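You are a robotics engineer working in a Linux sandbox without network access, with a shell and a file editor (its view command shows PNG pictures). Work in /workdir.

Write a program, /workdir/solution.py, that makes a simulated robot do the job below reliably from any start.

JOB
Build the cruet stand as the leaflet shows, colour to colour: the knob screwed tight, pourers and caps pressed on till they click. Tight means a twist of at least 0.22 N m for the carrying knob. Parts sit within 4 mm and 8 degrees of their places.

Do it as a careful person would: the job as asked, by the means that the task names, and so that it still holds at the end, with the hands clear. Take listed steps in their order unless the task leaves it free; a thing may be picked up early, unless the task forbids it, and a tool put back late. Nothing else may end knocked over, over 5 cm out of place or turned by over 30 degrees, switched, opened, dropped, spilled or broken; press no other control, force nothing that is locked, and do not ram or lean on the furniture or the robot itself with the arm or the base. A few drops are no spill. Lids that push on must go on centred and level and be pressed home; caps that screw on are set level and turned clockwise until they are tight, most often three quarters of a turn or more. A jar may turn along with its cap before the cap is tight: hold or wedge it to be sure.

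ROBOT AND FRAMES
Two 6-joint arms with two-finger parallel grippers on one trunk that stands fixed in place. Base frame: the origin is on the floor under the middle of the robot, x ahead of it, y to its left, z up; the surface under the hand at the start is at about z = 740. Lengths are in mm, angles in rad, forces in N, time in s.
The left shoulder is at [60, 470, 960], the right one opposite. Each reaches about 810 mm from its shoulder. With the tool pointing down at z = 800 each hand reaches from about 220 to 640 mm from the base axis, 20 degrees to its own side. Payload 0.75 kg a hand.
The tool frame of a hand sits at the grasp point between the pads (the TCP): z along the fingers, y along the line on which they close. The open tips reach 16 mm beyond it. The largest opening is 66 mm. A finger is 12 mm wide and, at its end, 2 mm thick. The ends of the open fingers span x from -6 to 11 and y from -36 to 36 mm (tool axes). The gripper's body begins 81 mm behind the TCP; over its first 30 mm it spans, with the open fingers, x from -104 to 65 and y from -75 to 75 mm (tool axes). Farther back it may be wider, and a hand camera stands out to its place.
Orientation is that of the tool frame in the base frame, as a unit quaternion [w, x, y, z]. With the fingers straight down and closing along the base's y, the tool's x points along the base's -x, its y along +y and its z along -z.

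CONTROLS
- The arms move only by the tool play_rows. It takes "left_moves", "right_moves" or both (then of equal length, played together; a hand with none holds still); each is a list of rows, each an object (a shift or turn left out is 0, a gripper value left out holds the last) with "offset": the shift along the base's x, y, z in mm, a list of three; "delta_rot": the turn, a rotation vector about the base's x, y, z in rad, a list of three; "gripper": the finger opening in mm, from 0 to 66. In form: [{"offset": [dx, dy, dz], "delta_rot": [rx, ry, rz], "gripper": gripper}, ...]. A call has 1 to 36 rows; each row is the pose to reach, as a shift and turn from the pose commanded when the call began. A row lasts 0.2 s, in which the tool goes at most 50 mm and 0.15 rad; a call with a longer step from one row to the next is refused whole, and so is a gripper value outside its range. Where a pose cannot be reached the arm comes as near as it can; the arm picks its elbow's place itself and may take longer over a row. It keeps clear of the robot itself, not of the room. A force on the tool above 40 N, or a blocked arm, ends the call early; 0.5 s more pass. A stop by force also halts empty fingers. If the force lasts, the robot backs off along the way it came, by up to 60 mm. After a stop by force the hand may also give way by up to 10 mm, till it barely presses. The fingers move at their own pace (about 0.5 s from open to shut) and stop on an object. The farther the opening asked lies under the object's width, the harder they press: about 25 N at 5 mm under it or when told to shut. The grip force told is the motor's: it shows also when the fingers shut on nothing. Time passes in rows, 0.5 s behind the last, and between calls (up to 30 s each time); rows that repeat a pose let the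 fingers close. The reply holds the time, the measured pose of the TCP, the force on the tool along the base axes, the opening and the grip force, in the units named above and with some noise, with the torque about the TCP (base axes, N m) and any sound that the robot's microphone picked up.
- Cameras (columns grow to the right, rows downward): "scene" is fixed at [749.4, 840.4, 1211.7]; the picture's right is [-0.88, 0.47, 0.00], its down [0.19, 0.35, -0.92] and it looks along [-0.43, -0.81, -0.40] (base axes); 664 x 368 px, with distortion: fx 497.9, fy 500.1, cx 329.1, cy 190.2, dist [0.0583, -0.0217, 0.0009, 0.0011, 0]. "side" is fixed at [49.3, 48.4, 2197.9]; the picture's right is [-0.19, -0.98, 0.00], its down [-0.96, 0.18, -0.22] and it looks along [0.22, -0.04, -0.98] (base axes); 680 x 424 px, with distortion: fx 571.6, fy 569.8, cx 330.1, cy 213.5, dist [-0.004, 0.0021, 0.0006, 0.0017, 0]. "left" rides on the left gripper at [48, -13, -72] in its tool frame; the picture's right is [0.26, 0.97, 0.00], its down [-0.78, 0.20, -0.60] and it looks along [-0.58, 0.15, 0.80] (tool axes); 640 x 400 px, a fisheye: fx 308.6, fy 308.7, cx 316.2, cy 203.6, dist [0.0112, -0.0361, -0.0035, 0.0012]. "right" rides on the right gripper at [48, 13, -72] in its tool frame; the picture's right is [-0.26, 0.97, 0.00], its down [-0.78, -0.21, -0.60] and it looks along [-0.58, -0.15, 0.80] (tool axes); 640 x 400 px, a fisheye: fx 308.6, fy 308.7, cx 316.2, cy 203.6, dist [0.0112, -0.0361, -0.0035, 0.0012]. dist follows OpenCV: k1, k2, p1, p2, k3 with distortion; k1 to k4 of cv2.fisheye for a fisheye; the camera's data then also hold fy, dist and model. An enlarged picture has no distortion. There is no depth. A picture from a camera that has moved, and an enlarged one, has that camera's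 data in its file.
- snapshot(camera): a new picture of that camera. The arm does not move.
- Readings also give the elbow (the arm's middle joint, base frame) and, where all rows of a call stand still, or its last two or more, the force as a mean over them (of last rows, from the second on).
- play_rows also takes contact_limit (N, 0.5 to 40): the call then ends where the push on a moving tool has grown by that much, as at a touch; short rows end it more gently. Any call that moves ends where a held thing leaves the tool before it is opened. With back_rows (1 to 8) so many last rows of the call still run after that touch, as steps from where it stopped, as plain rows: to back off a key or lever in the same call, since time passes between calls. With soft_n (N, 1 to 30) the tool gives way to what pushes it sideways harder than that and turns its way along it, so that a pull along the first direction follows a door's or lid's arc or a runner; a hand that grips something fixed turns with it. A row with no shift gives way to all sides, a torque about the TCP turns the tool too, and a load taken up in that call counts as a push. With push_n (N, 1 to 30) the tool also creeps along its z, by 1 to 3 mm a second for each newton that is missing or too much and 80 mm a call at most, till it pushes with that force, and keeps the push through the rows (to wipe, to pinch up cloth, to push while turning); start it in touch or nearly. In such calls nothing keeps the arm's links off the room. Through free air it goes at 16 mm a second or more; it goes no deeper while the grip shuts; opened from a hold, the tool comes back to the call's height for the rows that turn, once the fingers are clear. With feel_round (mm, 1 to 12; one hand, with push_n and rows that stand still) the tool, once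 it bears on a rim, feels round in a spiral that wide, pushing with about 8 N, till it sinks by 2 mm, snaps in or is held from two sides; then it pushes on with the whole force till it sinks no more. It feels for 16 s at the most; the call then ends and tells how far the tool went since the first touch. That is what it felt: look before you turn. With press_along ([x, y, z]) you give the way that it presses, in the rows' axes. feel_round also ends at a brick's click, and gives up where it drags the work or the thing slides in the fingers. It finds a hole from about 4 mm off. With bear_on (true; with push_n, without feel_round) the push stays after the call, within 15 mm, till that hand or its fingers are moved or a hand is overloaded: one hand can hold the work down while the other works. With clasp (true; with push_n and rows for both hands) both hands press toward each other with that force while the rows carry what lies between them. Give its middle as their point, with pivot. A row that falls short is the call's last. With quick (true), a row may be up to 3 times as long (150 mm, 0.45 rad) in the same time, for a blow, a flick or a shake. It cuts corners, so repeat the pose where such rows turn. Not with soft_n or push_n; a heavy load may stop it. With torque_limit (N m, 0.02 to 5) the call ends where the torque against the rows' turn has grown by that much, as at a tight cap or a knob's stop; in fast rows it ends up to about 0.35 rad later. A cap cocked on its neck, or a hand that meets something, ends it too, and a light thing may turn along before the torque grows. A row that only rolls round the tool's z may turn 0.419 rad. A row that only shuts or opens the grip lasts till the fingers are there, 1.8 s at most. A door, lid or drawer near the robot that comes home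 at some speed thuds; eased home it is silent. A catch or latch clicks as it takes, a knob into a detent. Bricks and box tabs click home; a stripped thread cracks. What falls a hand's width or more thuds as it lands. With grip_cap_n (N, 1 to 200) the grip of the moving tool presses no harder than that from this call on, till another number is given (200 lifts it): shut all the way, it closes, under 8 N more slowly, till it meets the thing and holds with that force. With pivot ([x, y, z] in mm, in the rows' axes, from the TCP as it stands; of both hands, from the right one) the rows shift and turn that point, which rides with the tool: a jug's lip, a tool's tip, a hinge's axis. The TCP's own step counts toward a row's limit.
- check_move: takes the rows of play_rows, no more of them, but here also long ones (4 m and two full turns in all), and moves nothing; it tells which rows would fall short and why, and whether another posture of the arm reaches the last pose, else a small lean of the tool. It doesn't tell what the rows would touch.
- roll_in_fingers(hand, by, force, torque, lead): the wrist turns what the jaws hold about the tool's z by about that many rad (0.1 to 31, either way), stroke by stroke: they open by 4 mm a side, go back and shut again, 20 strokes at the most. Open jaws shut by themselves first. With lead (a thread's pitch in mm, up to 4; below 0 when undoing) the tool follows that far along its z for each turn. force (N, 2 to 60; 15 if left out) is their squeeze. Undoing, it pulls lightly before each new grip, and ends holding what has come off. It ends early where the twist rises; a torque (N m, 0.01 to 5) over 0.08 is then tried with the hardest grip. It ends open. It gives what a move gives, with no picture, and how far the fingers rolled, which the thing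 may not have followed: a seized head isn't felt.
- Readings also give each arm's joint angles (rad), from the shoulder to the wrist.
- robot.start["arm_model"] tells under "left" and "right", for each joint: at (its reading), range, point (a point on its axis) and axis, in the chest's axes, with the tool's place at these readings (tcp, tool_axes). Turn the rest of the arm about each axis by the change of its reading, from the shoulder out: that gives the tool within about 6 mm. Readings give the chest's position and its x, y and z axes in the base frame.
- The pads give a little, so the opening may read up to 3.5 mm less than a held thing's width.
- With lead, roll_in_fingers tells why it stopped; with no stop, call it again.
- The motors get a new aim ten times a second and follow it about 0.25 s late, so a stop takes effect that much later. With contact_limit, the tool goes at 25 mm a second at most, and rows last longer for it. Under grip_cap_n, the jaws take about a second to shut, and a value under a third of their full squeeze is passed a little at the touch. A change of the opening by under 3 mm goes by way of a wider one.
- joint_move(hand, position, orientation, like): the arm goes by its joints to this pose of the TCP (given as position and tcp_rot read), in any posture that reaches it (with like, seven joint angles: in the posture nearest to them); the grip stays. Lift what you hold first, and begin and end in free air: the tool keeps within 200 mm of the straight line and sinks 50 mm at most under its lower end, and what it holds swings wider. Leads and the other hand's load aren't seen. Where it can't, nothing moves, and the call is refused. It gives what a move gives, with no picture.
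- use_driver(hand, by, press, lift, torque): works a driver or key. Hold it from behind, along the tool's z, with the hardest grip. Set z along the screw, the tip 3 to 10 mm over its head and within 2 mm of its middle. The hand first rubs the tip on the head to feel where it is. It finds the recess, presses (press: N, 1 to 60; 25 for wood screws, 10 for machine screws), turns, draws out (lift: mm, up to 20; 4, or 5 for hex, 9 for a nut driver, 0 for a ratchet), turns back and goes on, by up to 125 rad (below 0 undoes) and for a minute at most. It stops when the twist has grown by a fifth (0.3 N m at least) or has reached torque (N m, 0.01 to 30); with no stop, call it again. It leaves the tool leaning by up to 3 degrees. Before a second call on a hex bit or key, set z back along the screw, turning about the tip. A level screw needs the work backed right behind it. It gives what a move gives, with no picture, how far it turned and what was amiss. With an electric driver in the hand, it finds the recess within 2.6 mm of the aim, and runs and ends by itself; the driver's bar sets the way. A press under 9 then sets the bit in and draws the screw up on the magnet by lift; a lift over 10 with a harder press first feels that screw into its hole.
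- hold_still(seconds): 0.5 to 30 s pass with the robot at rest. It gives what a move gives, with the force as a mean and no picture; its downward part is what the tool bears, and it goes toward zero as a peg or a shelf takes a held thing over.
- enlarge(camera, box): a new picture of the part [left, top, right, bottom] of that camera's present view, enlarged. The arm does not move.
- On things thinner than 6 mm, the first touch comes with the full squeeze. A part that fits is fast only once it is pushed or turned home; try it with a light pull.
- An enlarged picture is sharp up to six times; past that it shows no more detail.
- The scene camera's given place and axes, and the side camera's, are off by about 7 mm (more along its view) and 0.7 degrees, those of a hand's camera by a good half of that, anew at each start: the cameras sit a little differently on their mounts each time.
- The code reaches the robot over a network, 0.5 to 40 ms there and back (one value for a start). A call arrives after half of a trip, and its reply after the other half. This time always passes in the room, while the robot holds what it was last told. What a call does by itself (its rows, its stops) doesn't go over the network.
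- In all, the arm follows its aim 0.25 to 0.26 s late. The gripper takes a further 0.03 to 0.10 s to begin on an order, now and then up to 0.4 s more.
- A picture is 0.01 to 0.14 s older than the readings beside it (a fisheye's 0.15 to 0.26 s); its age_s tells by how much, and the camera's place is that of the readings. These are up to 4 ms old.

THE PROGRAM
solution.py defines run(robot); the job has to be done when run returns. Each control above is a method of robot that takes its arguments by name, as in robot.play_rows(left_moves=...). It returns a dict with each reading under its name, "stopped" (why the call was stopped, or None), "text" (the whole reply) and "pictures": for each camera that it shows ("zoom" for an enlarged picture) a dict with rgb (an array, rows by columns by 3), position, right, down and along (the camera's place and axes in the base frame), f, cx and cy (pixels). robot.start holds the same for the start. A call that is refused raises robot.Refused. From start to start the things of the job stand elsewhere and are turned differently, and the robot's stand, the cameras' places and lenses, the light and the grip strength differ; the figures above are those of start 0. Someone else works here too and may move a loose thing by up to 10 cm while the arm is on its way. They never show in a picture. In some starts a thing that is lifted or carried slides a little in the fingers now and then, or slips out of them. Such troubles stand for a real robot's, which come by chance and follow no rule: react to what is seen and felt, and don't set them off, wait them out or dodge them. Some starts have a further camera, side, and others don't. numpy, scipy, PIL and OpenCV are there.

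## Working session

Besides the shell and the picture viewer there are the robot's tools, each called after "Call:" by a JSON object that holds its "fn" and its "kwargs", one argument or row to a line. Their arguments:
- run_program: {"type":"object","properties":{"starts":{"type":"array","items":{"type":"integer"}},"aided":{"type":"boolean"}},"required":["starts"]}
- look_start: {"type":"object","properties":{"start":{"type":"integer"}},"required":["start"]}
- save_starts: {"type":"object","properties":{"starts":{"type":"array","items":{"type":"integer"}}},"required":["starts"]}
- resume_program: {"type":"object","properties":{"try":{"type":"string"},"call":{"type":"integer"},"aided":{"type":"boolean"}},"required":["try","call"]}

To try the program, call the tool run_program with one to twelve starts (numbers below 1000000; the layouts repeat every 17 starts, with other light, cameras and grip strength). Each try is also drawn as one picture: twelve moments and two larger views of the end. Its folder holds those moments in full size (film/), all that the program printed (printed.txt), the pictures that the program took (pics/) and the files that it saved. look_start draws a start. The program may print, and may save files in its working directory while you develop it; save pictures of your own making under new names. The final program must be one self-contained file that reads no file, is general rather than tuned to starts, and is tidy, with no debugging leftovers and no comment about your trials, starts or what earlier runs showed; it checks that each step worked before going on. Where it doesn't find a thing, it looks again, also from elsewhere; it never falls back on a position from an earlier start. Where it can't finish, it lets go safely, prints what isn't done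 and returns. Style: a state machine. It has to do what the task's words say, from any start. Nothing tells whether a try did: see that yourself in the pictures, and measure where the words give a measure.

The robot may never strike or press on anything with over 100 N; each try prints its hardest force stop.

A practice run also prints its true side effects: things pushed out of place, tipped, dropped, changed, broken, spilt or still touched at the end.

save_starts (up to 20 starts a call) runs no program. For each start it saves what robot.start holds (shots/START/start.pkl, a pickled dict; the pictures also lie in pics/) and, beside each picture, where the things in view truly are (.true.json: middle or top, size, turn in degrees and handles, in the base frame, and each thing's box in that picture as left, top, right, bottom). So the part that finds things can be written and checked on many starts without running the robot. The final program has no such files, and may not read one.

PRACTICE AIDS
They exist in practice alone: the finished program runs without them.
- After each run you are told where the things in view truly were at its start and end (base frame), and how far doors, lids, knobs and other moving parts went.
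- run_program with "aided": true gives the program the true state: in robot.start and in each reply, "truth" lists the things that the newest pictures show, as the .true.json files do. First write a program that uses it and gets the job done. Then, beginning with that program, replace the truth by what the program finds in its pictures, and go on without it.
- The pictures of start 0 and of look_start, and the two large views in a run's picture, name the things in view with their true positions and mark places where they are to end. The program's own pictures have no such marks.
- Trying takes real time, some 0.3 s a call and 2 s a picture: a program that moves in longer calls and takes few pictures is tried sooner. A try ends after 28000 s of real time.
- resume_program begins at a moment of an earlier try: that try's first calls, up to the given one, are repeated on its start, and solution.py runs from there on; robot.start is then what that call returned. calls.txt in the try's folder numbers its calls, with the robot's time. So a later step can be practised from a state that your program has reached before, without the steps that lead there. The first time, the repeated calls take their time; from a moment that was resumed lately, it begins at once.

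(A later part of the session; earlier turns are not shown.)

```bash
cd /workdir; cat src/g_plan.py
```

```text
# --------------------------------------------------------------------------- planning

# Where a part may be gripped: the height along its axis and its width there, the best first.
GRIPS = {"cruet": [(64, 48), (112, 24)], "column": [(93, 20), (60, 20)], "guard": [(11, 21), (15, 21)],
         "collar": [(9, 26)], "washer": [(2, 24), (7, 24)], "knob": [(56, 34), (13, 22)],
         "pourer": [(23, 27)], "cap": [(11.5, 14)]}
LEANS = np.radians(np.r_[-150:0:15, 0:30:10, 30:85:6, 90:151:10])
SPINS = np.radians(np.arange(0, 360, 10))
QUARTERS = np.arange(4) * np.pi / 2
SWEEP_STEP = 0.07
AWKWARD = 5.0  # the cost beyond which putting a part down in between is considered
FLOOR_GAP, PASSING_GAP = 1.3, 22.0
PICK_OPENING, RELEASE_OPENING, STROKE_OPENING = 11, 7, 16  # beyond the part's width


@dataclass(eq=False)
class Step:
    """A part and its place on another; it is guided for the last `entry` mm of its way down."""

    part: Part
    base: Body
    spot: np.ndarray
    entry: float
    begun: bool = False  # the part is on its place
    fastened: bool = False  # it has clicked or is tight
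    done: bool = False

    @property
    def goal(self):
        return self.base.pose @ self.spot

    @property
    def most_drop(self):
        """How far the part may be left to slide down the rod by itself."""
        slides = self.entry and self.part.kind in ("column", "guard", "collar", "washer")
        return min(self.entry - 7, 40) if slides else 2


def leaflet_steps(scene):
    part, stand = scene.part, scene.stand
    on_rod = {"column": DECK_Z, "guard": 121, "collar": 137, "washer": 149, "knob": 151}
    return [*[Step(part("cruet", c), stand, frame((*SEAT_SPOTS[c], SEAT_Z)), 12) for c in COLOURS],
            *[Step(part(kind), stand, frame(z * UP), ROD_TOP - z) for kind, z in on_rod.items()],
            *[Step(part("pourer", c), part("cruet", c), frame(109 * UP), 16) for c in COLOURS],
            *[Step(part("cap", c), part("pourer", c), frame(44 * UP), 12) for c in COLOURS]]


@dataclass
class Stance:
    """A pose of a hand, and how awkward it is."""

    cost: float = np.inf
    arm: Arm = None
    tool: np.ndarray = None
    width: float = 0.0
    lift: float = 0.0  # by which the hand stays above the proper hold

    def __lt__(self, other):
        return self.cost < other.cost

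    def __bool__(self):
        return bool(np.isfinite(self.cost))


@lru_cache(maxsize=None)
def holds_of(arm, kind):
    """Stances in a part's own frame that grip it and keep the rest of the hand off it."""
    part, holds = Part(kind, COLOURS[0], frame()), []
    spins = np.radians(np.arange(0, 90, 7.5)) if kind == "guard" else [0]
    for (rank, (height, width)), lean, spin in itertools.product(enumerate(GRIPS[kind]), LEANS, spins):
        rot = tool_rot(spin, lean)
        tool = frame(height * UP - rot @ PAD, rot)
        if part.gap(apply(tool, hand_skin(arm.side, width + 4)), 2) > 0.9:
            holds.append(Stance(0.6 * rank + 0.3 * abs(lean - 0.8), arm, tool, width))
    return holds


def resting_turns(kind, may_lie):
    """The ways in which a part may be turned when it is put down."""
    rots = [rot_z(yaw) for yaw in (QUARTERS / 4 if kind == "guard" else [0])]
    if may_lie and kind not in ("guard", "washer", "collar"):
        tilt = 1.2 if kind == "pourer" else np.pi / 2
        rots += [rot_z(yaw) @ rot_y(tilt) for yaw in np.radians([90, 135, 180, 225, 270])]
    return rots


def strain_cost(q):
    """Grows as the elbow or the wrist comes near to being straight."""
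    return 0.12 / (q[2] - 0.38) + 0.06 / (q[4] - 0.15) + 0.05 * (abs(q[3]) + abs(q[5]))


class Planner:
    """Chooses poses and ways for the hands that keep clear of the scene."""

    def __init__(self, rig, scene):
        self.rig, self.scene = rig, scene
        self.last_sight = UP
        self.shunned = []  # lines of sight after which something went wrong

    def shun_last_choices(self):
        self.shunned.append(self.last_sight)

    def space(self, without=(), extra=(), floors=True):
        """The free space; what the hands hold is left out."""
        scene, held = self.scene, [arm.held for arm in self.rig.arms]
        fittings = [Body(tray.pieces[1:], tray.pose) for tray in scene.trays]
        return Space([*scene.others(*without, *held), *scene.fixtures, *fittings, *extra,
                      *(scene.floors if floors else ())])

    def limbs(self, arm, q):
        """An arm's hand and forearm in a posture, as bodies."""
        elbow, wrist, _, tool = arm.chain(q)
        return [Body(finger_blocks(round(arm.opening)) + palm_blocks(arm.side), tool),
                Body([FOREARM_BLOCK], frame(wrist, rot_between(UP, elbow - wrist)))]

    def other_limbs(self, arm):
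        """The other arm, with what it holds."""
        other = self.rig.other(arm)
        return self.limbs(other, other.q) + ([other.held] if other.held else [])

    def skin(self, arm, q, opening):
        """Points on the hand and the forearm."""
        elbow, wrist, _, tool = arm.chain(q)
        return np.vstack([apply(tool, hand_skin(arm.side, round(min(opening, OPEN)))),
                          wrist + FOREARM_SKIN @ rot_between(UP, elbow - wrist).T])

    def stance(self, hold, part, play, space, rise, most_lift, lift_cost):
        """The best side from which to hold a part so; the hand may be lifted for room, and must be able to rise."""
        best, floors, arm, opening = Stance(), Space(self.scene.floors), hold.arm, hold.width + play
        tools = [part.pose @ frame(rot=rot_z(spin)) @ hold.tool
                 for spin in (QUARTERS if part.kind == "guard" else SPINS)]
        reachable = [(q, tool) for tool in tools if (q := arm.ik(tool)) is not None]
        for q, tool in sorted(reachable, key=lambda entry: strain_cost(entry[0])):
            above = arm.ik(shifted(tool, rise * UP))
            if above is None:
                continue
            cost = max(strain_cost(q), strain_cost(above))
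            if cost + 0.5 > best.cost:
                continue
            points = self.skin(arm, q, opening)
            low = points[points[:, 2] < TABLE_Z + 12]
            lifts = [lift for lift in np.r_[0:5.1:0.5, 8:41:4] if lift <= max(most_lift, 0)]
            lifts = list(itertools.dropwhile(
                lambda lift: len(low) and floors.gap(low + lift * UP, 2) < FLOOR_GAP, lifts))
            for lift in lifts[:1] + [lift for lift in lifts[1:] if lift % 4 == 0 and most_lift > 5]:
                gap = space.gap(points + lift * UP, 10)
                total = cost + lift * lift_cost + 5 / gap if gap > 1.2 else np.inf
                if total < best.cost and all(space.gap(points + (lift + z) * UP, 2) > 1.2 for z in (12, 25, 45)):
                    best = Stance(total, arm, shifted(tool, lift * UP), hold.width, lift)
                if cost + lift * lift_cost + 0.5 > best.cost:
                    break
        return best

    def picking(self, part, pose, hold, space):
        return self.stance(hold, part.at(pose), PICK_OPENING, space, 45, 5, 0.08)

    def placing(self, step, hold, space):
        return self.stance(hold, step.part.at(step.goal), RELEASE_OPENING, space, step.entry + 26,
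                           step.most_drop, 0.02)

    def rated_holds(self, part, rate, arms=None):
        """The holds for which rate(hold) finds a stance, with its cost added, the best first."""
        holds = [replace(hold, cost=hold.cost + rate(hold).cost)
                 for arm in arms or self.rig.arms for hold in holds_of(arm, part.kind)]
        return sorted(filter(None, holds))

    def best_hold(self, part, pose, holds, space):
        """The hold that costs least, together with picking the part up from this pose."""
        best = Stance()
        for hold in itertools.takewhile(lambda hold: hold.cost + 0.7 < best.cost, holds):
            best = min(best, replace(hold, cost=hold.cost + self.picking(part, pose, hold, space).cost))
        return best

    def resting_poses(self, part, rots):
        """Poses, turned like these, in which the part could be put down on roomy, level spots."""
        scene, space = self.scene, self.space([part], floors=False)
        spots = np.array(list(itertools.product(np.arange(scene.near_edge + 45, 600, 25),
                                                np.arange(-450, 451, 25), [0.0])))
        spots[:, 2] = scene.ground(spots)
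        for rot in rots:
            skin = part.skin[::4] @ rot.T
            origin = -np.r_[skin.mean(0)[:2], (part.skin @ rot[2]).min()]
            sole = (skin + origin)[skin[:, 2] + origin[2] < 3]
            sole = (sole[:, None] + ring(14, 0, 6)).reshape(-1, 3)
            room = np.array([space.gap(skin + origin + spot, 44) - 0.01 * norm(abs(spot[:2]) - [420, 150])
                             if (scene.ground(sole + spot) == spot[2]).all() and np.isfinite(spot[2]) else 0
                             for spot in spots])
            for _ in range(8 if len(rots) == 1 else 4):
                spot = spots[room.argmax()]
                if room.max() > 12:
                    yield frame(spot + origin, rot)
                room[norm(spots - spot) < 90] = 0

    def transfer(self, step, in_the_way):
        """How to pick the part up, and the move to make: the step itself, or one that leads to it."""
        part, space, later = step.part, self.space([step.part]), self.space([step.part], in_the_way)
        if in_the_way:
            wanted, hold = self.rated_holds(part, lambda hold: Stance(0)), Stance()
        else:
            wanted = self.rated_holds(part, lambda hold: self.placing(step, hold, space))
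            hold = self.best_hold(part, part.pose, wanted, space)
        if hold.cost > AWKWARD:
            pickable = self.rated_holds(part, lambda hold: self.picking(part, part.pose, hold, space))
            for pose in self.resting_poses(part, resting_turns(part.kind, part.axis[2] < 0.7)):
                first = self.best_hold(part, pose, pickable, later)
                if first:
                    first.cost += min(self.best_hold(part, pose, wanted, later).cost, 20 + norm(pose[:2, 3]))
                    if first < hold:
                        hold, step = first, Step(part, self.scene.table, pose, 0)
        if not hold:
            raise Setback(f"no hand can take hold of the {part}")
        return self.picking(part, part.pose, hold, space), step

    def putting_down(self, part, hold):
        """The stance and the move by which a held part is put on the table: upright, lying, or as it hangs."""
        space = self.space()
        hanging = [tool_rot(-0.6 * hold.arm.side, lean) @ hold.tool[:3, :3].T for lean in (0.1, 0.6)]
        for rots in (resting_turns(part.kind, False), resting_turns(part.kind, True), hanging):
            options = [(self.picking(part, pose, hold, space), Step(part, self.scene.table, pose, 0))
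                       for pose in self.resting_poses(part, rots)]
            if any(stance for stance, _ in options):
                return min(options, key=lambda option: option[0].cost)
        raise Blocked(f"there is no room to put the {part} down")

    def pressing(self, step, arms=None):
        """A stance that grips a part on its place."""
        space = self.space([step.part])
        for hold in self.rated_holds(step.part, lambda hold: self.placing(step, hold, space), arms):
            return self.placing(step, hold, space)
        raise Blocked(f"no hand can get at the {step.part}")

    def sweep(self, stance, axis, space):
        """Joint angles that swing a stance clockwise round an upright axis, as far either way as there is room."""
        def postures(angles):
            for angle in angles:
                q = stance.arm.ik(turned(stance.tool, rot_z(angle), axis))
                if q is None or space.gap(self.skin(stance.arm, q, stance.width + STROKE_OPENING), 8) < 8:
                    return
                yield q

        angles = np.arange(0.5, 30) * SWEEP_STEP
        return [*postures(angles)][::-1], [*postures(-angles)]

    def screwing(self, step, arms=None):
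        """The stance on the knob's head that allows the longest strokes."""
        best, space, axis = Stance(), self.space([step.part]), step.goal[:3, 3]
        height, width = GRIPS["knob"][0]
        for arm, lean in itertools.product(arms or self.rig.arms, np.radians(np.arange(30, 73, 6))):
            rot = tool_rot(np.arctan2(*(axis - arm.shoulder)[1::-1]), lean)
            stance = Stance(0, arm, frame(axis + (height + 2) * UP - rot @ PAD, rot), width)
            length = sum(map(len, self.sweep(stance, axis, space)))
            if length > 4:
                best = min(best, replace(stance, cost=8 * lean - length))
        if not best:
            raise Blocked("no hand has room to turn the knob")
        return best

    def next_step(self, steps, passes):
        """The step to take up, after passing over so many that are equally due.

        A part that could not be reached once the cruets stand comes first, with what will be in its way.
        """
        stand, built = self.scene.stand, {}
        for step in steps:
            built[step.part] = step.part.at(built.get(step.base, stand).pose @ step.spot)
        waiting = [step for step in steps if not step.done]
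        for step in waiting if waiting[0].part.kind == "cruet" else ():
            part, before = step.part, list(built.values())[:steps.index(step)]
            if part.kind != "cruet" and part.pose is not None and norm(part.middle - stand.foot) < 200:
                holds = self.rated_holds(part, lambda hold: Stance(0))
                if self.best_hold(part, part.pose, holds, self.space([part], before)).cost > AWKWARD and not passes:
                    return step, before
        kind = waiting[0].part.kind
        shoulder = self.rig.arms[kind != "cruet"].shoulder
        due = sorted((step for step in waiting if step.part.kind == kind),
                     key=lambda step: -norm(step.goal[:3, 3] - shoulder))
        return due[int(passes) % len(due)], []

    def viewpoint(self, arm, focus, probes, distances, merit, extra=(), lane=()):
        """A pose from which the hand's camera sees the probes; merit(sight) rates its direction.

        The pose leaves the other arm room to go through the postures of the lane.
        """
        options, mount = [], arm.mount
        for heading, lean, distance in itertools.product(SPINS[::2], (0.15, 0.45, 0.75, 0.95), distances):
            rot = tool_rot(heading, lean)
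            sight = rot @ mount[:3, :3] @ unit(np.array([0, -0.27, 1]))
            tool = frame(focus - distance * sight - rot @ mount[:3, 3], rot)
            q = arm.ik(tool)
            if q is not None:
                worth = merit(sight) * np.sqrt(distances[0] / distance)
                worth /= 1 + 0.5 * strain_cost(q) + 0.12 * norm(q - arm.q)
                worth *= np.prod([min(1, 0.3 + 1.5 * norm(sight - other)) for other in self.shunned])
                options.append((worth, q, tool))
        best, space = Stance(), self.space(extra=extra)
        room = Space(space.bodies + [body for q in lane for body in self.limbs(self.rig.other(arm), q)])
        target = Body([Lathe(tube(0, 20, -20, 20), None)], frame(focus))
        for worth, q, tool in sorted(options, key=lambda option: -option[0]):
            if -worth > best.cost:
                break
            if room.gap(self.skin(arm, q, OPEN), 30) == 30:
                eye, seen = apply(tool, mount[:3, 3]), np.ones(len(probes), bool)
                for body in space.bodies:
                    if body.may_hide(target, eye) and body.gap(probes, 1) == 1:
                        seen &= ~body.hides(probes, eye)
                best = min(best, Stance(-worth * (0.05 + seen.mean() ** 2) / 1.05, arm, tool))
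        if not best:
            raise Blocked(f"the {arm.name} hand finds no place to look from")
        self.last_sight = unit(focus - apply(best.tool, mount[:3, 3]))
        return best

    def crowded(self, arm, goal):
        """Whether the other arm is near to this one's way."""
        def bones(arm, q):
            elbow, wrist, _, tool = arm.chain(q)
            return np.vstack([np.linspace(elbow, wrist, 4), np.linspace(wrist, tool[:3, 3], 4)])

        other = self.rig.other(arm)
        own = np.vstack([bones(arm, q) for q in np.linspace(arm.q, goal, 4)[1:]])
        return norm(own[:, None] - bones(other, other.q)).min() < 190

    def shaft(self, arm, q, rises):
        """Joint angles straight above these, as far as the arm gets."""
        steps = (arm.ik(shifted(arm.fk(q), rise * UP), lenient=True) for rise in rises)
        return [q, *itertools.takewhile(lambda step: step is not None, steps)]

    def crossing(self, arm, begin, end):
        """Joint angles from one posture to another; a held part stays level where the wrist allows it."""
        length = norm(arm.fk(begin)[:3, 3] - arm.fk(end)[:3, 3]) + 100 * norm(begin - end)
        direct = np.linspace(begin, end, 2 + int(length / 20))
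        if not arm.held:
            return direct
        first, turn = arm.fk(begin)[:3, :3], pose_change(arm.fk(begin), arm.fk(end))[1]
        level = []
        for share, q in zip(np.linspace(0, 1, len(direct)), direct):
            rot = rot_of(share * turn) @ first
            level.append(arm.ik(frame(arm.chain(q)[1] + HAND_LENGTH * rot[:, 2], rot), lenient=True))
        level = [begin, *(q for q in level if q is not None), end]
        steps = norm(np.diff(level, axis=0))
        if steps.sum() > 1.6 * norm(end - begin) + 0.3:
            return direct
        return np.vstack([np.linspace(a, b, 2 + int(step / 0.15))[1:] for a, b, step in zip(level, level[1:], steps)])

    def route(self, arm, goal, opening, limbs):
        """Legs of joint angles to a goal: up, across and down, as low as leaves room beside the other arm's limbs."""
        def shaft(q):
            straight = self.shaft(arm, q, range(20, 400, 20))
            raised = (straight[-1] - [0, 0.035 * k, 0, 0, 0, 0] for k in range(1, 20 - len(straight)))
            return straight + [step for step in raised if step[1] > 0]

        def gap(q, space):
            points = self.skin(arm, q, opening)
            if arm.held:
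                points = np.vstack([points, apply(arm.fk(q) @ arm.grip, arm.held.skin[::3])])
            return space.gap(points, PASSING_GAP)

        space, overhead = self.space(extra=limbs), Space([*limbs, self.scene.leaflet])
        shafts = [[q, *itertools.takewhile(lambda q: gap(q, overhead) > 12, shaft(q)[1:])] for q in (arm.q, goal)]
        heights = np.array([arm.tool[2, 3], arm.fk(goal)[2, 3]])
        best, best_gap = None, 5.0
        for z in np.arange(heights.min(), 1160, 20):
            up, down = [own[:1 + max(0, round((z - height) / 20))] for own, height in zip(shafts, heights)]
            across = self.crossing(arm, up[-1], down[-1])
            least = PASSING_GAP
            for q in [across[-1], *across]:
                least = min(least, gap(q, space))
                if least <= best_gap:
                    break
            else:
                best, best_gap = [up, across, down[::-1]], least
                if least == PASSING_GAP:
                    break
        if best is None:
            raise Blocked(f"no free way for the {arm.name} arm")
        return best
```

```bash
cd /workdir; sed -n 1,330p src/h_job.py
```

```text
# --------------------------------------------------------------------------- the job

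IN_HAND = np.array([4, 4, 6, 0.1, 0.1, 0.05])
LEVEL = np.array([4, 4, 6, 0.002, 0.002, 0.05])
FIXED = np.array([2, 2, 0.01, 0.002, 0.002, 0.01])
SEEN = 0.42  # the least match of a thing that is where it is thought to be
MOST_SETBACKS = 12  # for one part
PITCH = 1.25  # of the thread
SEATED_TWIST, TIGHT_TWISTS = 0.2, (0.35, 0.23)  # N m


class State(Enum):
    SURVEY = auto()
    SEARCH = auto()
    CHOOSE = auto()
    LOOK = auto()
    REACH = auto()
    GRASP = auto()
    SET_DOWN = auto()
    CARRY = auto()
    ALIGN = auto()
    INSERT = auto()
    PRESS = auto()
    START_THREAD = auto()
    SCREW = auto()
    TIGHTEN = auto()
    RELEASE = auto()
    COME_BACK = auto()
    CHECK = auto()
    INSPECT = auto()
    RECOVER = auto()
    GIVE_UP = auto()
    END = auto()


class Lost(Setback):
    """A thing is not where it was thought to be."""

    def __init__(self, body):
        super().__init__(f"the {body} is not to be seen")
        self.body = body


class Job:
    """The state machine. Each state is a method of the same name that returns the next state."""

    def __init__(self, robot):
        self.rig = Rig(robot)
        self.state = State.SURVEY
        self.scene = self.planner = None
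        self.steps = []
        self.step = self.part = None  # the step of the leaflet in hand, and its part
        self.move = None  # that step, or one that puts the part down in between
        self.arm = self.rig.arms[0]
        self.pick = self.place = None  # stances of the hand
        self.in_the_way = []  # what will have been built when a part that is moved early is needed
        self.views = []
        self.trouble = None
        self.setbacks = self.searches = self.doubts = self.inspections = 0

    def run(self):
        while self.state is not State.END:
            DEV.state(self)  # DEV
            try:
                self.state = getattr(self, self.state.name.lower())()
            except Setback as trouble:
                print(f"Setback: {trouble}")
                DEV.log("SETBACK", trouble)  # DEV
                self.trouble, self.state = trouble, State.RECOVER

    # ----- moving

    def joints(self, arm, tool):
        q = arm.ik(tool, lenient=True)
        if q is None:
            raise Blocked(f"the {arm.name} arm cannot reach that far")
        return q

    def travel(self, arm, tool, opening=None):
        q = self.joints(arm, tool)
        if norm(q - arm.q) > 0.03 or opening is not None and abs(opening - arm.opening) > 2:
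            widest = max(arm.opening, opening or 0)
            self.rig.glide(arm, self.planner.route(arm, q, widest, self.planner.other_limbs(arm)), grip=opening)

    def park(self, arm):
        if norm(posture(arm, PARKED) - arm.q) > 0.1:
            self.travel(arm, arm.fk(posture(arm, PARKED)))

    def go_alone(self, arm, tool, opening):
        """Travel; the other arm is parked first if it is in the way."""
        if not self.planner.crowded(arm, self.joints(arm, tool)):
            with suppress(Blocked):
                return self.travel(arm, tool, opening)
        self.park(self.rig.other(arm))
        return self.travel(arm, tool, opening)

    def lift(self, arm, rise):
        """Raise the hand by so much, or as far as the arm goes straight up."""
        self.rig.glide(arm, [self.planner.shaft(arm, arm.q, np.arange(5, rise + 1, 5))], GENTLE)

    def nearest_arm(self, point):
        return min(self.rig.arms, key=lambda arm: (bool(arm.held), norm(point - arm.shoulder)))

    def has_grip(self):
        return abs(self.arm.opening - self.pick.width + 1) < 3.5

    def let_go(self):
        self.rig.relax(self.arm)
        self.arm.held = None
        self.rig.set_fingers(self.arm, max(self.pick.width, self.arm.opening) + RELEASE_OPENING)

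    def hold(self):
        """The hand's present stance in the frame of the part."""
        return Stance(0, self.arm, inverse(self.arm.grip), self.pick.width)

    def tool_for(self, height):
        """The tool pose that holds the part square to its place, this far above it."""
        goal, grip = self.move.goal, self.arm.grip
        rot = (self.place.tool @ grip)[:3, :3]
        rot = rot_between(rot[:, 2], goal[:3, 2]) @ rot
        if self.part.kind == "guard":
            rot = max((goal[:3, :3] @ rot_z(spin) for spin in QUARTERS), key=lambda r: r[:, 0] @ rot[:, 0])
        return frame(goal[:3, 3] + height * UP, rot) @ inverse(grip)

    def miss(self):
        """From the part's foot to its place."""
        return self.move.goal[:3, 3] - self.part.foot

    def height(self):
        return -self.miss()[2]

    def lower_to(self, height, most_lag=11):
        """Go down in short steps that also correct sideways. Tells whether the part got that low."""
        aimed = self.height()
        while self.height() > height + 1 and self.height() - aimed < most_lag:
            step = min(3.5, self.height() - height + 1)
            self.rig.steer(self.arm, self.part.foot, np.r_[self.miss()[:2], -step])
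            aimed -= step
            DEV.log("lower", height, "aimed", aimed, self.miss(), self.rig.reply[self.arm.name + "_force"])  # DEV
        return self.height() <= height + 1

    def close_on_part(self, tool):
        """Ease the open fingers down to this pose and shut them."""
        rig, arm = self.rig, self.arm
        rig.slide(arm, shifted(tool, 9 * UP))
        for _ in range(7):
            miss = apply(tool, PAD) - apply(arm.tool, PAD)
            DEV.log("grasp miss", miss)  # DEV
            if miss[2] > -0.7:
                break
            rig.steer(arm, apply(arm.tool, PAD), np.r_[miss[:2], max(miss[2], -4)])
        self.take_hold()

    def take_hold(self):
        arm, part = self.arm, self.part
        self.rig.set_fingers(arm, 0)
        DEV.log("closed", arm.opening, arm.grip_force, self.pick.width)  # DEV
        if not self.has_grip():
            raise Setback(f"the fingers missed the {part}")
        arm.held, arm.grip = part, inverse(arm.tool) @ part.pose
        arm.grip[1, 3] = 0

    def stroke(self, tool):
        """The parts of a clockwise stroke round the rod before and after this tool pose."""
        space = self.planner.space([self.part], self.planner.other_limbs(self.arm))
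        back, forth = self.planner.sweep(Stance(0, self.arm, tool, self.pick.width), self.step.goal[:3, 3], space)
        if not back + forth:
            raise Blocked("the hand has no room to turn the knob")
        return back, forth

    def hold_afresh(self, stroke, index):
        """Open the fingers, swing them round the knob to this posture of a stroke, and shut them."""
        arm, now = self.arm, norm(stroke - self.arm.q).argmin()
        if arm.held:
            arm.held = None
            self.rig.set_fingers(arm, self.pick.width + STROKE_OPENING)
        self.rig.glide(arm, [stroke[now:index + 1] or stroke[index:now + 1][::-1]])
        self.part.pose = self.step.goal
        self.take_hold()

    # ----- looking

    def fit_part(self, tag, spreads, views, starts, rare_starts=()):
        """Fit the part, and what else is named, from several poses. Returns the cameras' shifts."""
        part, screens = self.part, self.scene.others(*spreads)
        before = {body: body.pose for body in spreads if body is not part}
        logged = [body.pose for body in spreads]  # DEV

        def adjust(reach=7):
            for body, pose in before.items():
                body.pose = pose
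            return fit(spreads, views, screens, reach, 0.6)

        adjust(4)
        improve(part, starts, adjust, 0.75, 0.05)
        improve(part, rare_starts, adjust, SEEN + 0.08, 0.05)
        shifts = adjust(4)
        DEV.look(tag, views, list(spreads), screens, shifts, logged)  # DEV
        return shifts

    def expect(self, body, match):
        if match < SEEN - 0.05 * min(self.searches, 3):
            raise Lost(body)

    def both_views(self):
        """Close-ups of the part and the mouth of its place, by the working hand and by the other."""
        arm, part = self.arm, self.part
        mouth = self.step.goal[:3, 3] + min(self.step.entry, self.height() + part.height) * UP
        size = {"cruet": 75, "guard": 85, "column": 55}.get(part.kind, 38)
        middle = (part.foot + mouth) / 2
        return [self.rig.close_up(arm, (middle + part.middle) / 2, min(size, 55)),
                self.rig.close_up(self.rig.other(arm), middle, size)]

    def fit_at_place(self, tag, views, starts, rare_starts):
        """Fit the part and what bears it, in the terms of the first view's arm."""
        part, base = self.part, self.step.base
        spreads = {part: LEVEL if part.kind == "washer" else IN_HAND, base: FIXED}
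        if part.kind in ("washer", "knob"):
            spreads[self.scene.part("collar")] = FIXED
        shifts = self.fit_part(tag, spreads, views, starts, rare_starts)
        for body in spreads:
            body.pose = shifted(body.pose, -shifts[0])

    def measure(self):
        """Find how the part sits in the fingers, and where its place is."""
        arm, part = self.arm, self.part
        views = self.both_views()
        if not self.has_grip():
            raise Setback(f"the {part} has slipped")
        slid = [shifted(part.pose, rise * UP) for rise in (0, -7, 5, -14, -22, -32)]
        swung = [turned(pose, rot_of(angle * arm.tool[:3, 1]), apply(arm.tool, PAD))
                 for angle in (0.3, -0.3, 0.7, -0.7, 1.1, -1.1) for pose in slid[:2]]
        self.fit_at_place("measure", views, slid[:3], slid[3:] + swung)
        if part.match < SEEN - 0.1:
            raise Setback(f"the {part} cannot be made out in the fingers")
        arm.grip = inverse(views[0].tool) @ part.pose

    def follow_stand(self):
        for step in self.steps:
            if step.begun:
                step.part.pose = step.goal

    def watch(self, hover, strokes=()):
        """Bring the other hand's camera to where it sees the place past this tool pose, and look at the stand."""
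        rig, planner, arm, stand = self.rig, self.planner, self.arm, self.scene.stand
        watcher, mouth = rig.other(arm), self.step.goal[:3, 3] + self.step.entry * UP
        own_sight, goal = unit(mouth - (hover @ arm.mount)[:3, 3]), self.joints(arm, hover)
        lane = np.vstack([*planner.route(arm, goal, arm.opening, []), *strokes])[::3]
        probes = mouth + np.vstack([ring(6, z, 6) for z in (0, 13, 20)])
        stance = planner.viewpoint(watcher, mouth, probes, (190, 240, 300),
                                   lambda sight: 0.2 + norm(cross(sight, own_sight)),
                                   planner.limbs(arm, arm.q) + planner.limbs(arm, goal), lane)
        DEV.log("watch", DEV.desc(stance))  # DEV
        self.travel(watcher, stance.tool, OPEN)
        view = rig.close_up(watcher, stand.foot + 50 * UP, 115)
        seen = stand.at(stand.pose)
        fit({seen: UPRIGHT}, [view], self.scene.others(stand), 6, 0.1)
        DEV.look("stand", [view], [seen], self.scene.others(stand), None, [stand.pose])  # DEV
        self.expect(stand, seen.match)
        stand.pose = upright(seen)
        self.follow_stand()

    def look_round(self, arm, go):
        """Wide views of the arm's half of the table; go(q) takes the arm to each posture."""
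        views = []
        for row in SURVEY:
            with suppress(Blocked):
                go(posture(arm, row))
                views.append(self.rig.picture(arm, WIDE_BOX))
        go(posture(arm, PARKED))
        return views

    def look_closer(self, centre):
        """Wide views into the corners round a place."""
        views = []
        for spot in np.r_[centre[:2], TABLE_Z] + ring(125, 15, 5) @ rot_z(self.searches):
            arm = self.nearest_arm(spot)
            with suppress(Blocked):
                self.park(self.rig.other(arm))
                stance = self.planner.viewpoint(arm, spot, spot + ring(25, 0, 8), (300, 360), lambda sight: -sight[2])
                self.travel(arm, stance.tool, OPEN)
                views.append(self.rig.picture(arm, WIDE_BOX))
        return views

    # ----- states

    def survey(self):
        """Look at the whole table, work out the arms' errors from that, and find everything."""
        rig, views = self.rig, []
        for arm in rig.arms:
            rig.swing(arm, posture(arm, PARKED))
        for arm in rig.arms:
            views += self.look_round(arm, lambda q: rig.swing(arm, q))
        points = calibrate(rig.arms, views)
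        for arm in rig.arms:
            arm.gain = TABLE_COLOUR / Evidence([v for v in views if v.arm is arm]).table_colour()
        self.scene = Scene(views, points)
        DEV.survey(self, views, points)  # DEV
        self.planner = Planner(rig, self.scene)
        self.steps = leaflet_steps(self.scene)
        return State.CHOOSE

    def search(self):
        """Look the table over again, and find what has moved or is missing."""
        rig, scene, views = self.rig, self.scene, []
        for arm in rig.arms:
            self.park(arm)
        for arm in rig.arms:
            if not arm.held:
                views += self.look_round(arm, lambda q: self.travel(arm, arm.fk(q), OPEN))
        for body in (self.part, scene.stand) if self.searches else ():
            if body and body.pose is not None:
                views += self.look_closer(body.middle)
        self.searches += 1
        evidence = Evidence(views)
        if scene.stand.pose is None or not scene.confirm(scene.stand, evidence):
            for step in self.steps:
                if step.begun:
                    step.part.pose = None
            scene.find([scene.stand], evidence)
            if scene.stand.pose is None:
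                raise Lost(scene.stand)
        self.follow_stand()
        loose = [step.part for step in self.steps if not step.begun and step.part is not self.arm.held]
        scene.find([part for part in loose if part.pose is None or not scene.confirm(part, evidence)], evidence)
        DEV.survey(self, views, None)  # DEV
        return State.CARRY if self.arm.held else State.CHOOSE

    def choose(self):
        """Take up the next step; but first fetch out what the built stand would shut in."""
```

```bash
cd /workdir; sed -n 331,610p src/h_job.py
```

```text
        waiting = [step for step in self.steps if not step.done]
        if not waiting:
            return State.INSPECT
        if self.scene.stand.pose is None:
            raise Lost(self.scene.stand)
        self.step, self.in_the_way = self.planner.next_step(self.steps, self.setbacks // 2)
        self.part = self.step.part
        missing = [step.part for step in waiting if step.part.pose is None]
        if self.part in missing or missing and len(waiting) == len(self.steps) and not self.searches:
            raise Lost(missing[0])
        return State.COME_BACK if self.step.begun else State.LOOK

    def look(self):
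        """Look at the part from near by."""
        part, arm = self.part, self.nearest_arm(self.part.middle)
        probes = apply(part.pose, part.skin[::1 + len(part.skin) // 20])
        stance = self.planner.viewpoint(arm, part.middle, probes, (220, 280, 340),
                                        lambda sight: 1 - abs(abs(sight @ part.axis) - 0.75))
        self.go_alone(arm, stance.tool, OPEN)
        self.views = [self.rig.close_up(arm, part.middle, part.radius + 25)]
        self.fit_part("look", {part: UPRIGHT if part.axis[2] > 0.9999 else LOOSE / 4}, self.views, [part.pose])
        self.expect(part, part.match)
        return State.REACH

    def reach(self):
        """Plan the grip, bring the hand over the part and look at it once more."""
        part = self.part
        self.pick, self.move = self.planner.transfer(self.step, self.in_the_way)
        self.arm = arm = self.pick.arm
        DEV.log("pick", DEV.desc(self.pick), self.move is self.step)  # DEV
        self.go_alone(arm, shifted(self.pick.tool, 28 * UP), self.pick.width + PICK_OPENING)
        pads = apply(inverse(part.pose) @ self.pick.tool, PAD)
        self.views.append(self.rig.close_up(arm, part.middle, part.radius + 15))
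        shifts = self.fit_part("reach", {part: LOOSE / 4}, self.views, [part.pose])
        self.expect(part, part.view_matches[-1] + 0.05)
        part.pose = shifted(part.pose, -shifts[-1])
        self.pick.tool = shifted(self.pick.tool, apply(part.pose, pads) - apply(self.pick.tool, PAD))
        return State.GRASP

    def grasp(self):
        self.rig.heard.clear()
        self.close_on_part(self.pick.tool)
        self.lift(self.arm, 25)
        if not self.has_grip():
            raise Setback(f"the {self.part} has slipped")
        return State.CARRY if self.move is self.step else State.SET_DOWN

    def set_down(self):
        """Put the part down where it can be picked up better."""
        self.place = self.planner.picking(self.part, self.move.goal, self.hold(), self.planner.space())
        if self.move is self.step or not self.place:
            self.place, self.move = self.planner.putting_down(self.part, self.hold())
        self.travel(self.arm, self.tool_for(30))
        self.rig.slide(self.arm, self.tool_for(14))
        self.lower_to(-3, 8)
        return State.RELEASE

    def carry(self):
        """Bring the part over its place."""
        step = self.step
        self.move, self.place = step, self.planner.placing(step, self.hold(), self.planner.space())
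        DEV.log("place", DEV.desc(self.place))  # DEV
        if not self.place:
            raise Awry(f"the {self.part} cannot be put on as it is held")
        self.watch(self.tool_for(step.entry + 12))
        self.travel(self.arm, self.tool_for(step.entry + 26))
        return State.ALIGN

    def align(self):
        """Square the part up over its place."""
        arm, step = self.arm, self.step
        grip = arm.grip
        self.measure()
        self.expect(step.base, step.base.match + 0.1)
        if norm(arm.grip[:3, 3] - grip[:3, 3]) > 6 or angle_between(arm.grip[:3, 2], grip[:3, 2]) > 0.15:
            self.setbacks += 0.25
            return State.CARRY if self.setbacks < MOST_SETBACKS else State.GIVE_UP
        self.rig.slide(arm, self.tool_for(step.entry + 16))
        self.lower_to(step.entry + 9)
        self.measure()
        return State.INSERT

    def insert(self):
        """Lower the part into its place. Where it catches, look, lift it a little and try again."""
        step, kind = self.step, self.part.kind
        last = {"pourer": State.PRESS, "cap": State.PRESS, "knob": State.START_THREAD}.get(kind, State.RELEASE)
        gates = [step.entry] + [NECK_TOP - step.spot[2, 3]] * (kind == "guard")
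        for gate in gates:
            if self.height() > gate + 12:
                self.rig.slide(self.arm, self.tool_for(gate + 9))
            for attempt in itertools.count(1):
                self.lower_to(gate - 7)
                self.measure()
                DEV.log("gate", gate, attempt, self.miss())  # DEV
                if self.height() < gate - 3.5 and norm(self.miss()[:2]) < 3.5:
                    break
                if attempt == 4:
                    raise Setback(f"the {self.part} does not go in")
                self.lift(self.arm, gate + 10 - self.height())
                self.rig.slide(self.arm, self.tool_for(gate + 13))
        if last is State.RELEASE:
            drop = self.place.lift
            if self.height() > drop + 12:
                self.rig.slide(self.arm, self.tool_for(drop + 5))
            self.lower_to(drop if drop > 2 else -1, 14)
        return last

    def press(self):
        """Press until the part clicks, a little harder at each new attempt."""
        rig, arm = self.rig, self.arm
        if not arm.held:
            rig.heard.clear()
            self.close_on_part(shifted(self.place.tool, -self.miss()))
        for force in np.arange(5, 12 + 3 * min(self.setbacks, 2), 3):
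            if not rig.clicked():
                rig.slide(arm, self.tool_for(max(0, self.height() - 2)), wrench=push(force))
                DEV.log("press", force, self.miss(), rig.reply[arm.name + "_force"])  # DEV
        return State.RELEASE

    def start_thread(self):
        """Set the knob on the thread and, bearing on it lightly, give it one stroke."""
        self.lower_to(0, 8)
        self.step.begun = True
        back, forth = self.stroke(self.tool_for(self.height()))
        self.rig.glide(self.arm, [back[::-1]], wrench=push(2))
        self.rig.glide(self.arm, [back + forth], wrench=push(3), torque_limit=SEATED_TWIST)
        return State.RELEASE

    def screw(self):
        """Turn the knob clockwise, stroke by stroke, until it resists."""
        rig, arm, height = self.rig, self.arm, self.height()
        back, forth = self.stroke(self.place.tool)
        rig.slide(arm, self.place.tool)
        turn = (max(height, 0) + 2) / PITCH * 2 * np.pi
        for _ in range(1 + int(turn / SWEEP_STEP / len(back + forth))):
            self.hold_afresh(back + forth, 0)
            try:
                rig.glide(arm, [back + forth], torque_limit=SEATED_TWIST)
            except Resisted:
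                return State.TIGHTEN
            DEV.log("stroke", len(back + forth) * 4, self.miss(), rig.reply[arm.name + "_moment"][2])  # DEV
        if height < 1:
            print("The knob is down and the fingers slip on it; its twist could not be felt.")
            self.step.fastened = True
        self.hold_afresh(back + forth, len(back))
        return State.RELEASE

    def tighten(self):
        """Twist the knob slowly. It is tight when it stands the twist that is asked for."""
        back, forth = self.stroke(self.place.tool)
        first = max(0, len(back) - 3)
        for twist in TIGHT_TWISTS:
            self.hold_afresh(back + forth, first)
            try:
                self.rig.glide(self.arm, [(back + forth)[first:first + 6]], CREEPING, torque_limit=twist)
            except Resisted:
                self.step.fastened = True
            DEV.log("twist", twist, self.step.fastened, self.rig.reply[self.arm.name + "_moment"][2])  # DEV
        return State.RELEASE

    def release(self):
        self.let_go()
        self.part.pose = self.move.goal
        self.lift(self.arm, 30)
        if self.move is not self.step:
            return State.CHOOSE
        self.step.begun = True
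        if self.part.kind != "knob":
            self.step.fastened = self.part.kind not in ("pourer", "cap") or self.rig.clicked()
        return State.CHECK if self.step.fastened else State.COME_BACK

    def come_back(self):
        """Bring a hand over a part that is on its place, to fasten it or to look at it again."""
        step, planner = self.step, self.planner
        self.setbacks += 1
        if self.setbacks > MOST_SETBACKS:
            return State.GIVE_UP
        plan = planner.screwing if self.part.kind == "knob" else planner.pressing
        self.follow_stand()
        stance = plan(step)
        self.move, self.arm, strokes = step, stance.arm, []
        if self.part.kind == "knob":
            strokes = sum(planner.sweep(stance, step.goal[:3, 3], planner.space([self.part])), [])
        self.watch(shifted(stance.tool, 28 * UP), strokes)
        self.pick = self.place = plan(step, [self.arm])
        DEV.log("back", DEV.desc(self.place))  # DEV
        self.travel(self.arm, shifted(self.place.tool, 28 * UP), self.pick.width + STROKE_OPENING)
        return State.CHECK

    def check(self):
        """See that the part sits in its place."""
        part, step = self.part, self.step
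        stuck = [shifted(step.goal, rise * UP) for rise in np.arange(0, min(step.entry, 45) + 1, 6)]
        before = step.goal[:3, 3]
        self.fit_at_place("check", self.both_views(), stuck[:2], stuck[2:])
        self.place.tool = shifted(self.place.tool, step.goal[:3, 3] - before)
        DEV.log("checked", self.miss(), np.degrees(angle_between(part.axis, UP)))  # DEV
        self.expect(part, part.match + 0.12)
        off, most_height = part.middle - part.at(step.goal).middle, 3.2 if step.fastened else step.entry - 3.5
        if norm(off[:2]) > 3.2 or abs(off[2]) > most_height or angle_between(part.axis, UP) > 0.12:
            raise Setback(f"the {part} does not sit in its place")
        if not step.fastened:
            return State.SCREW if part.kind == "knob" else State.PRESS
        print(f"The {part} is in its place.")
        step.done, self.setbacks, self.searches, self.doubts = True, 0, 0, 0
        self.planner.shunned.clear()
        self.follow_stand()
        return State.CHOOSE

    def inspect(self):
        """With the hands clear, look the finished stand over from both sides."""
        rig, planner, stand = self.rig, self.planner, self.scene.stand
        topmost = [step for step in self.steps if step.part.kind in ("knob", "pourer", "cap")]
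        probes, focus = np.array([step.part.middle for step in topmost]), stand.foot + 120 * UP
        for arm in (self.arm, rig.other(self.arm)):
            stance = planner.viewpoint(arm, focus, probes, (270, 330), lambda sight: 1, planner.other_limbs(arm))
            self.travel(arm, stance.tool, OPEN)
        views = [rig.close_up(arm, focus, 120) for arm in rig.arms]
        logged = [body.pose for body in [stand] + [step.part for step in topmost]]  # DEV
        spreads = {stand: FIXED, **{step.part: IN_HAND for step in topmost}}
        fit(spreads, views, self.scene.others(*spreads), 4, 0.6)
        DEV.look("inspect", views, list(spreads), self.scene.others(*spreads), None, logged)  # DEV
        self.inspections += 1
        for step in topmost if self.inspections < 3 else ():
            step.done = step.part.match > SEEN - 0.12 and norm(step.goal[:3, 3] - step.part.foot) < 3.5
        self.follow_stand()
        return State.END if all(step.done for step in topmost) else State.CHOOSE

    def recover(self):
        """Get clear, and decide where to take the work up again."""
        arm, part, step = self.arm, self.part, self.step
        self.setbacks += 1
        if self.setbacks > MOST_SETBACKS:
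            return State.GIVE_UP
        if not self.steps:
            return State.SURVEY
        self.planner.shun_last_choices()
        lost = self.trouble.body if isinstance(self.trouble, Lost) else None
        if arm.held and (step.begun or self.rig.clicked()):
            return State.RELEASE
        if arm.held and not self.has_grip() and arm.opening < 8:
            arm.held = None
            part.pose = frame(np.r_[part.foot[:2], TABLE_Z])
            self.rig.set_fingers(arm, self.pick.width + RELEASE_OPENING)
            return State.SEARCH
        if arm.held:
            self.lift(arm, 25)
            if lost:
                return State.SEARCH
            return State.SET_DOWN if isinstance(self.trouble, Awry) or int(self.setbacks) % 3 == 0 else State.CARRY
        if arm.grip_force > 5:
            self.let_go()
        if step and step.begun and not step.done and lost is not self.scene.stand:
            self.doubts += 1
            if self.doubts < 2 or not lost and part.kind in ("knob", "pourer", "cap") and (step.fastened or part.kind == "knob"):
                return State.CHOOSE
            step.begun, step.fastened, self.doubts = False, False, 0
        return State.SEARCH if lost or int(self.setbacks) % 3 == 0 else State.CHOOSE

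    def give_up(self):
        """Put down what is held, take the hands away and say what is left."""
        if self.arm.held:
            with suppress(Setback):
                self.set_down()
            with suppress(Setback):
                self.let_go()
        for arm in self.rig.arms if self.steps else ():
            with suppress(Setback):
                self.park(arm)
        left = ", ".join(str(step.part) for step in self.steps if not step.done) or "the last look"
        print(f"Not done: {left if self.steps else 'the whole job'} ({self.trouble}).")
        return State.END


def run(robot):
    Job(robot).run()
```

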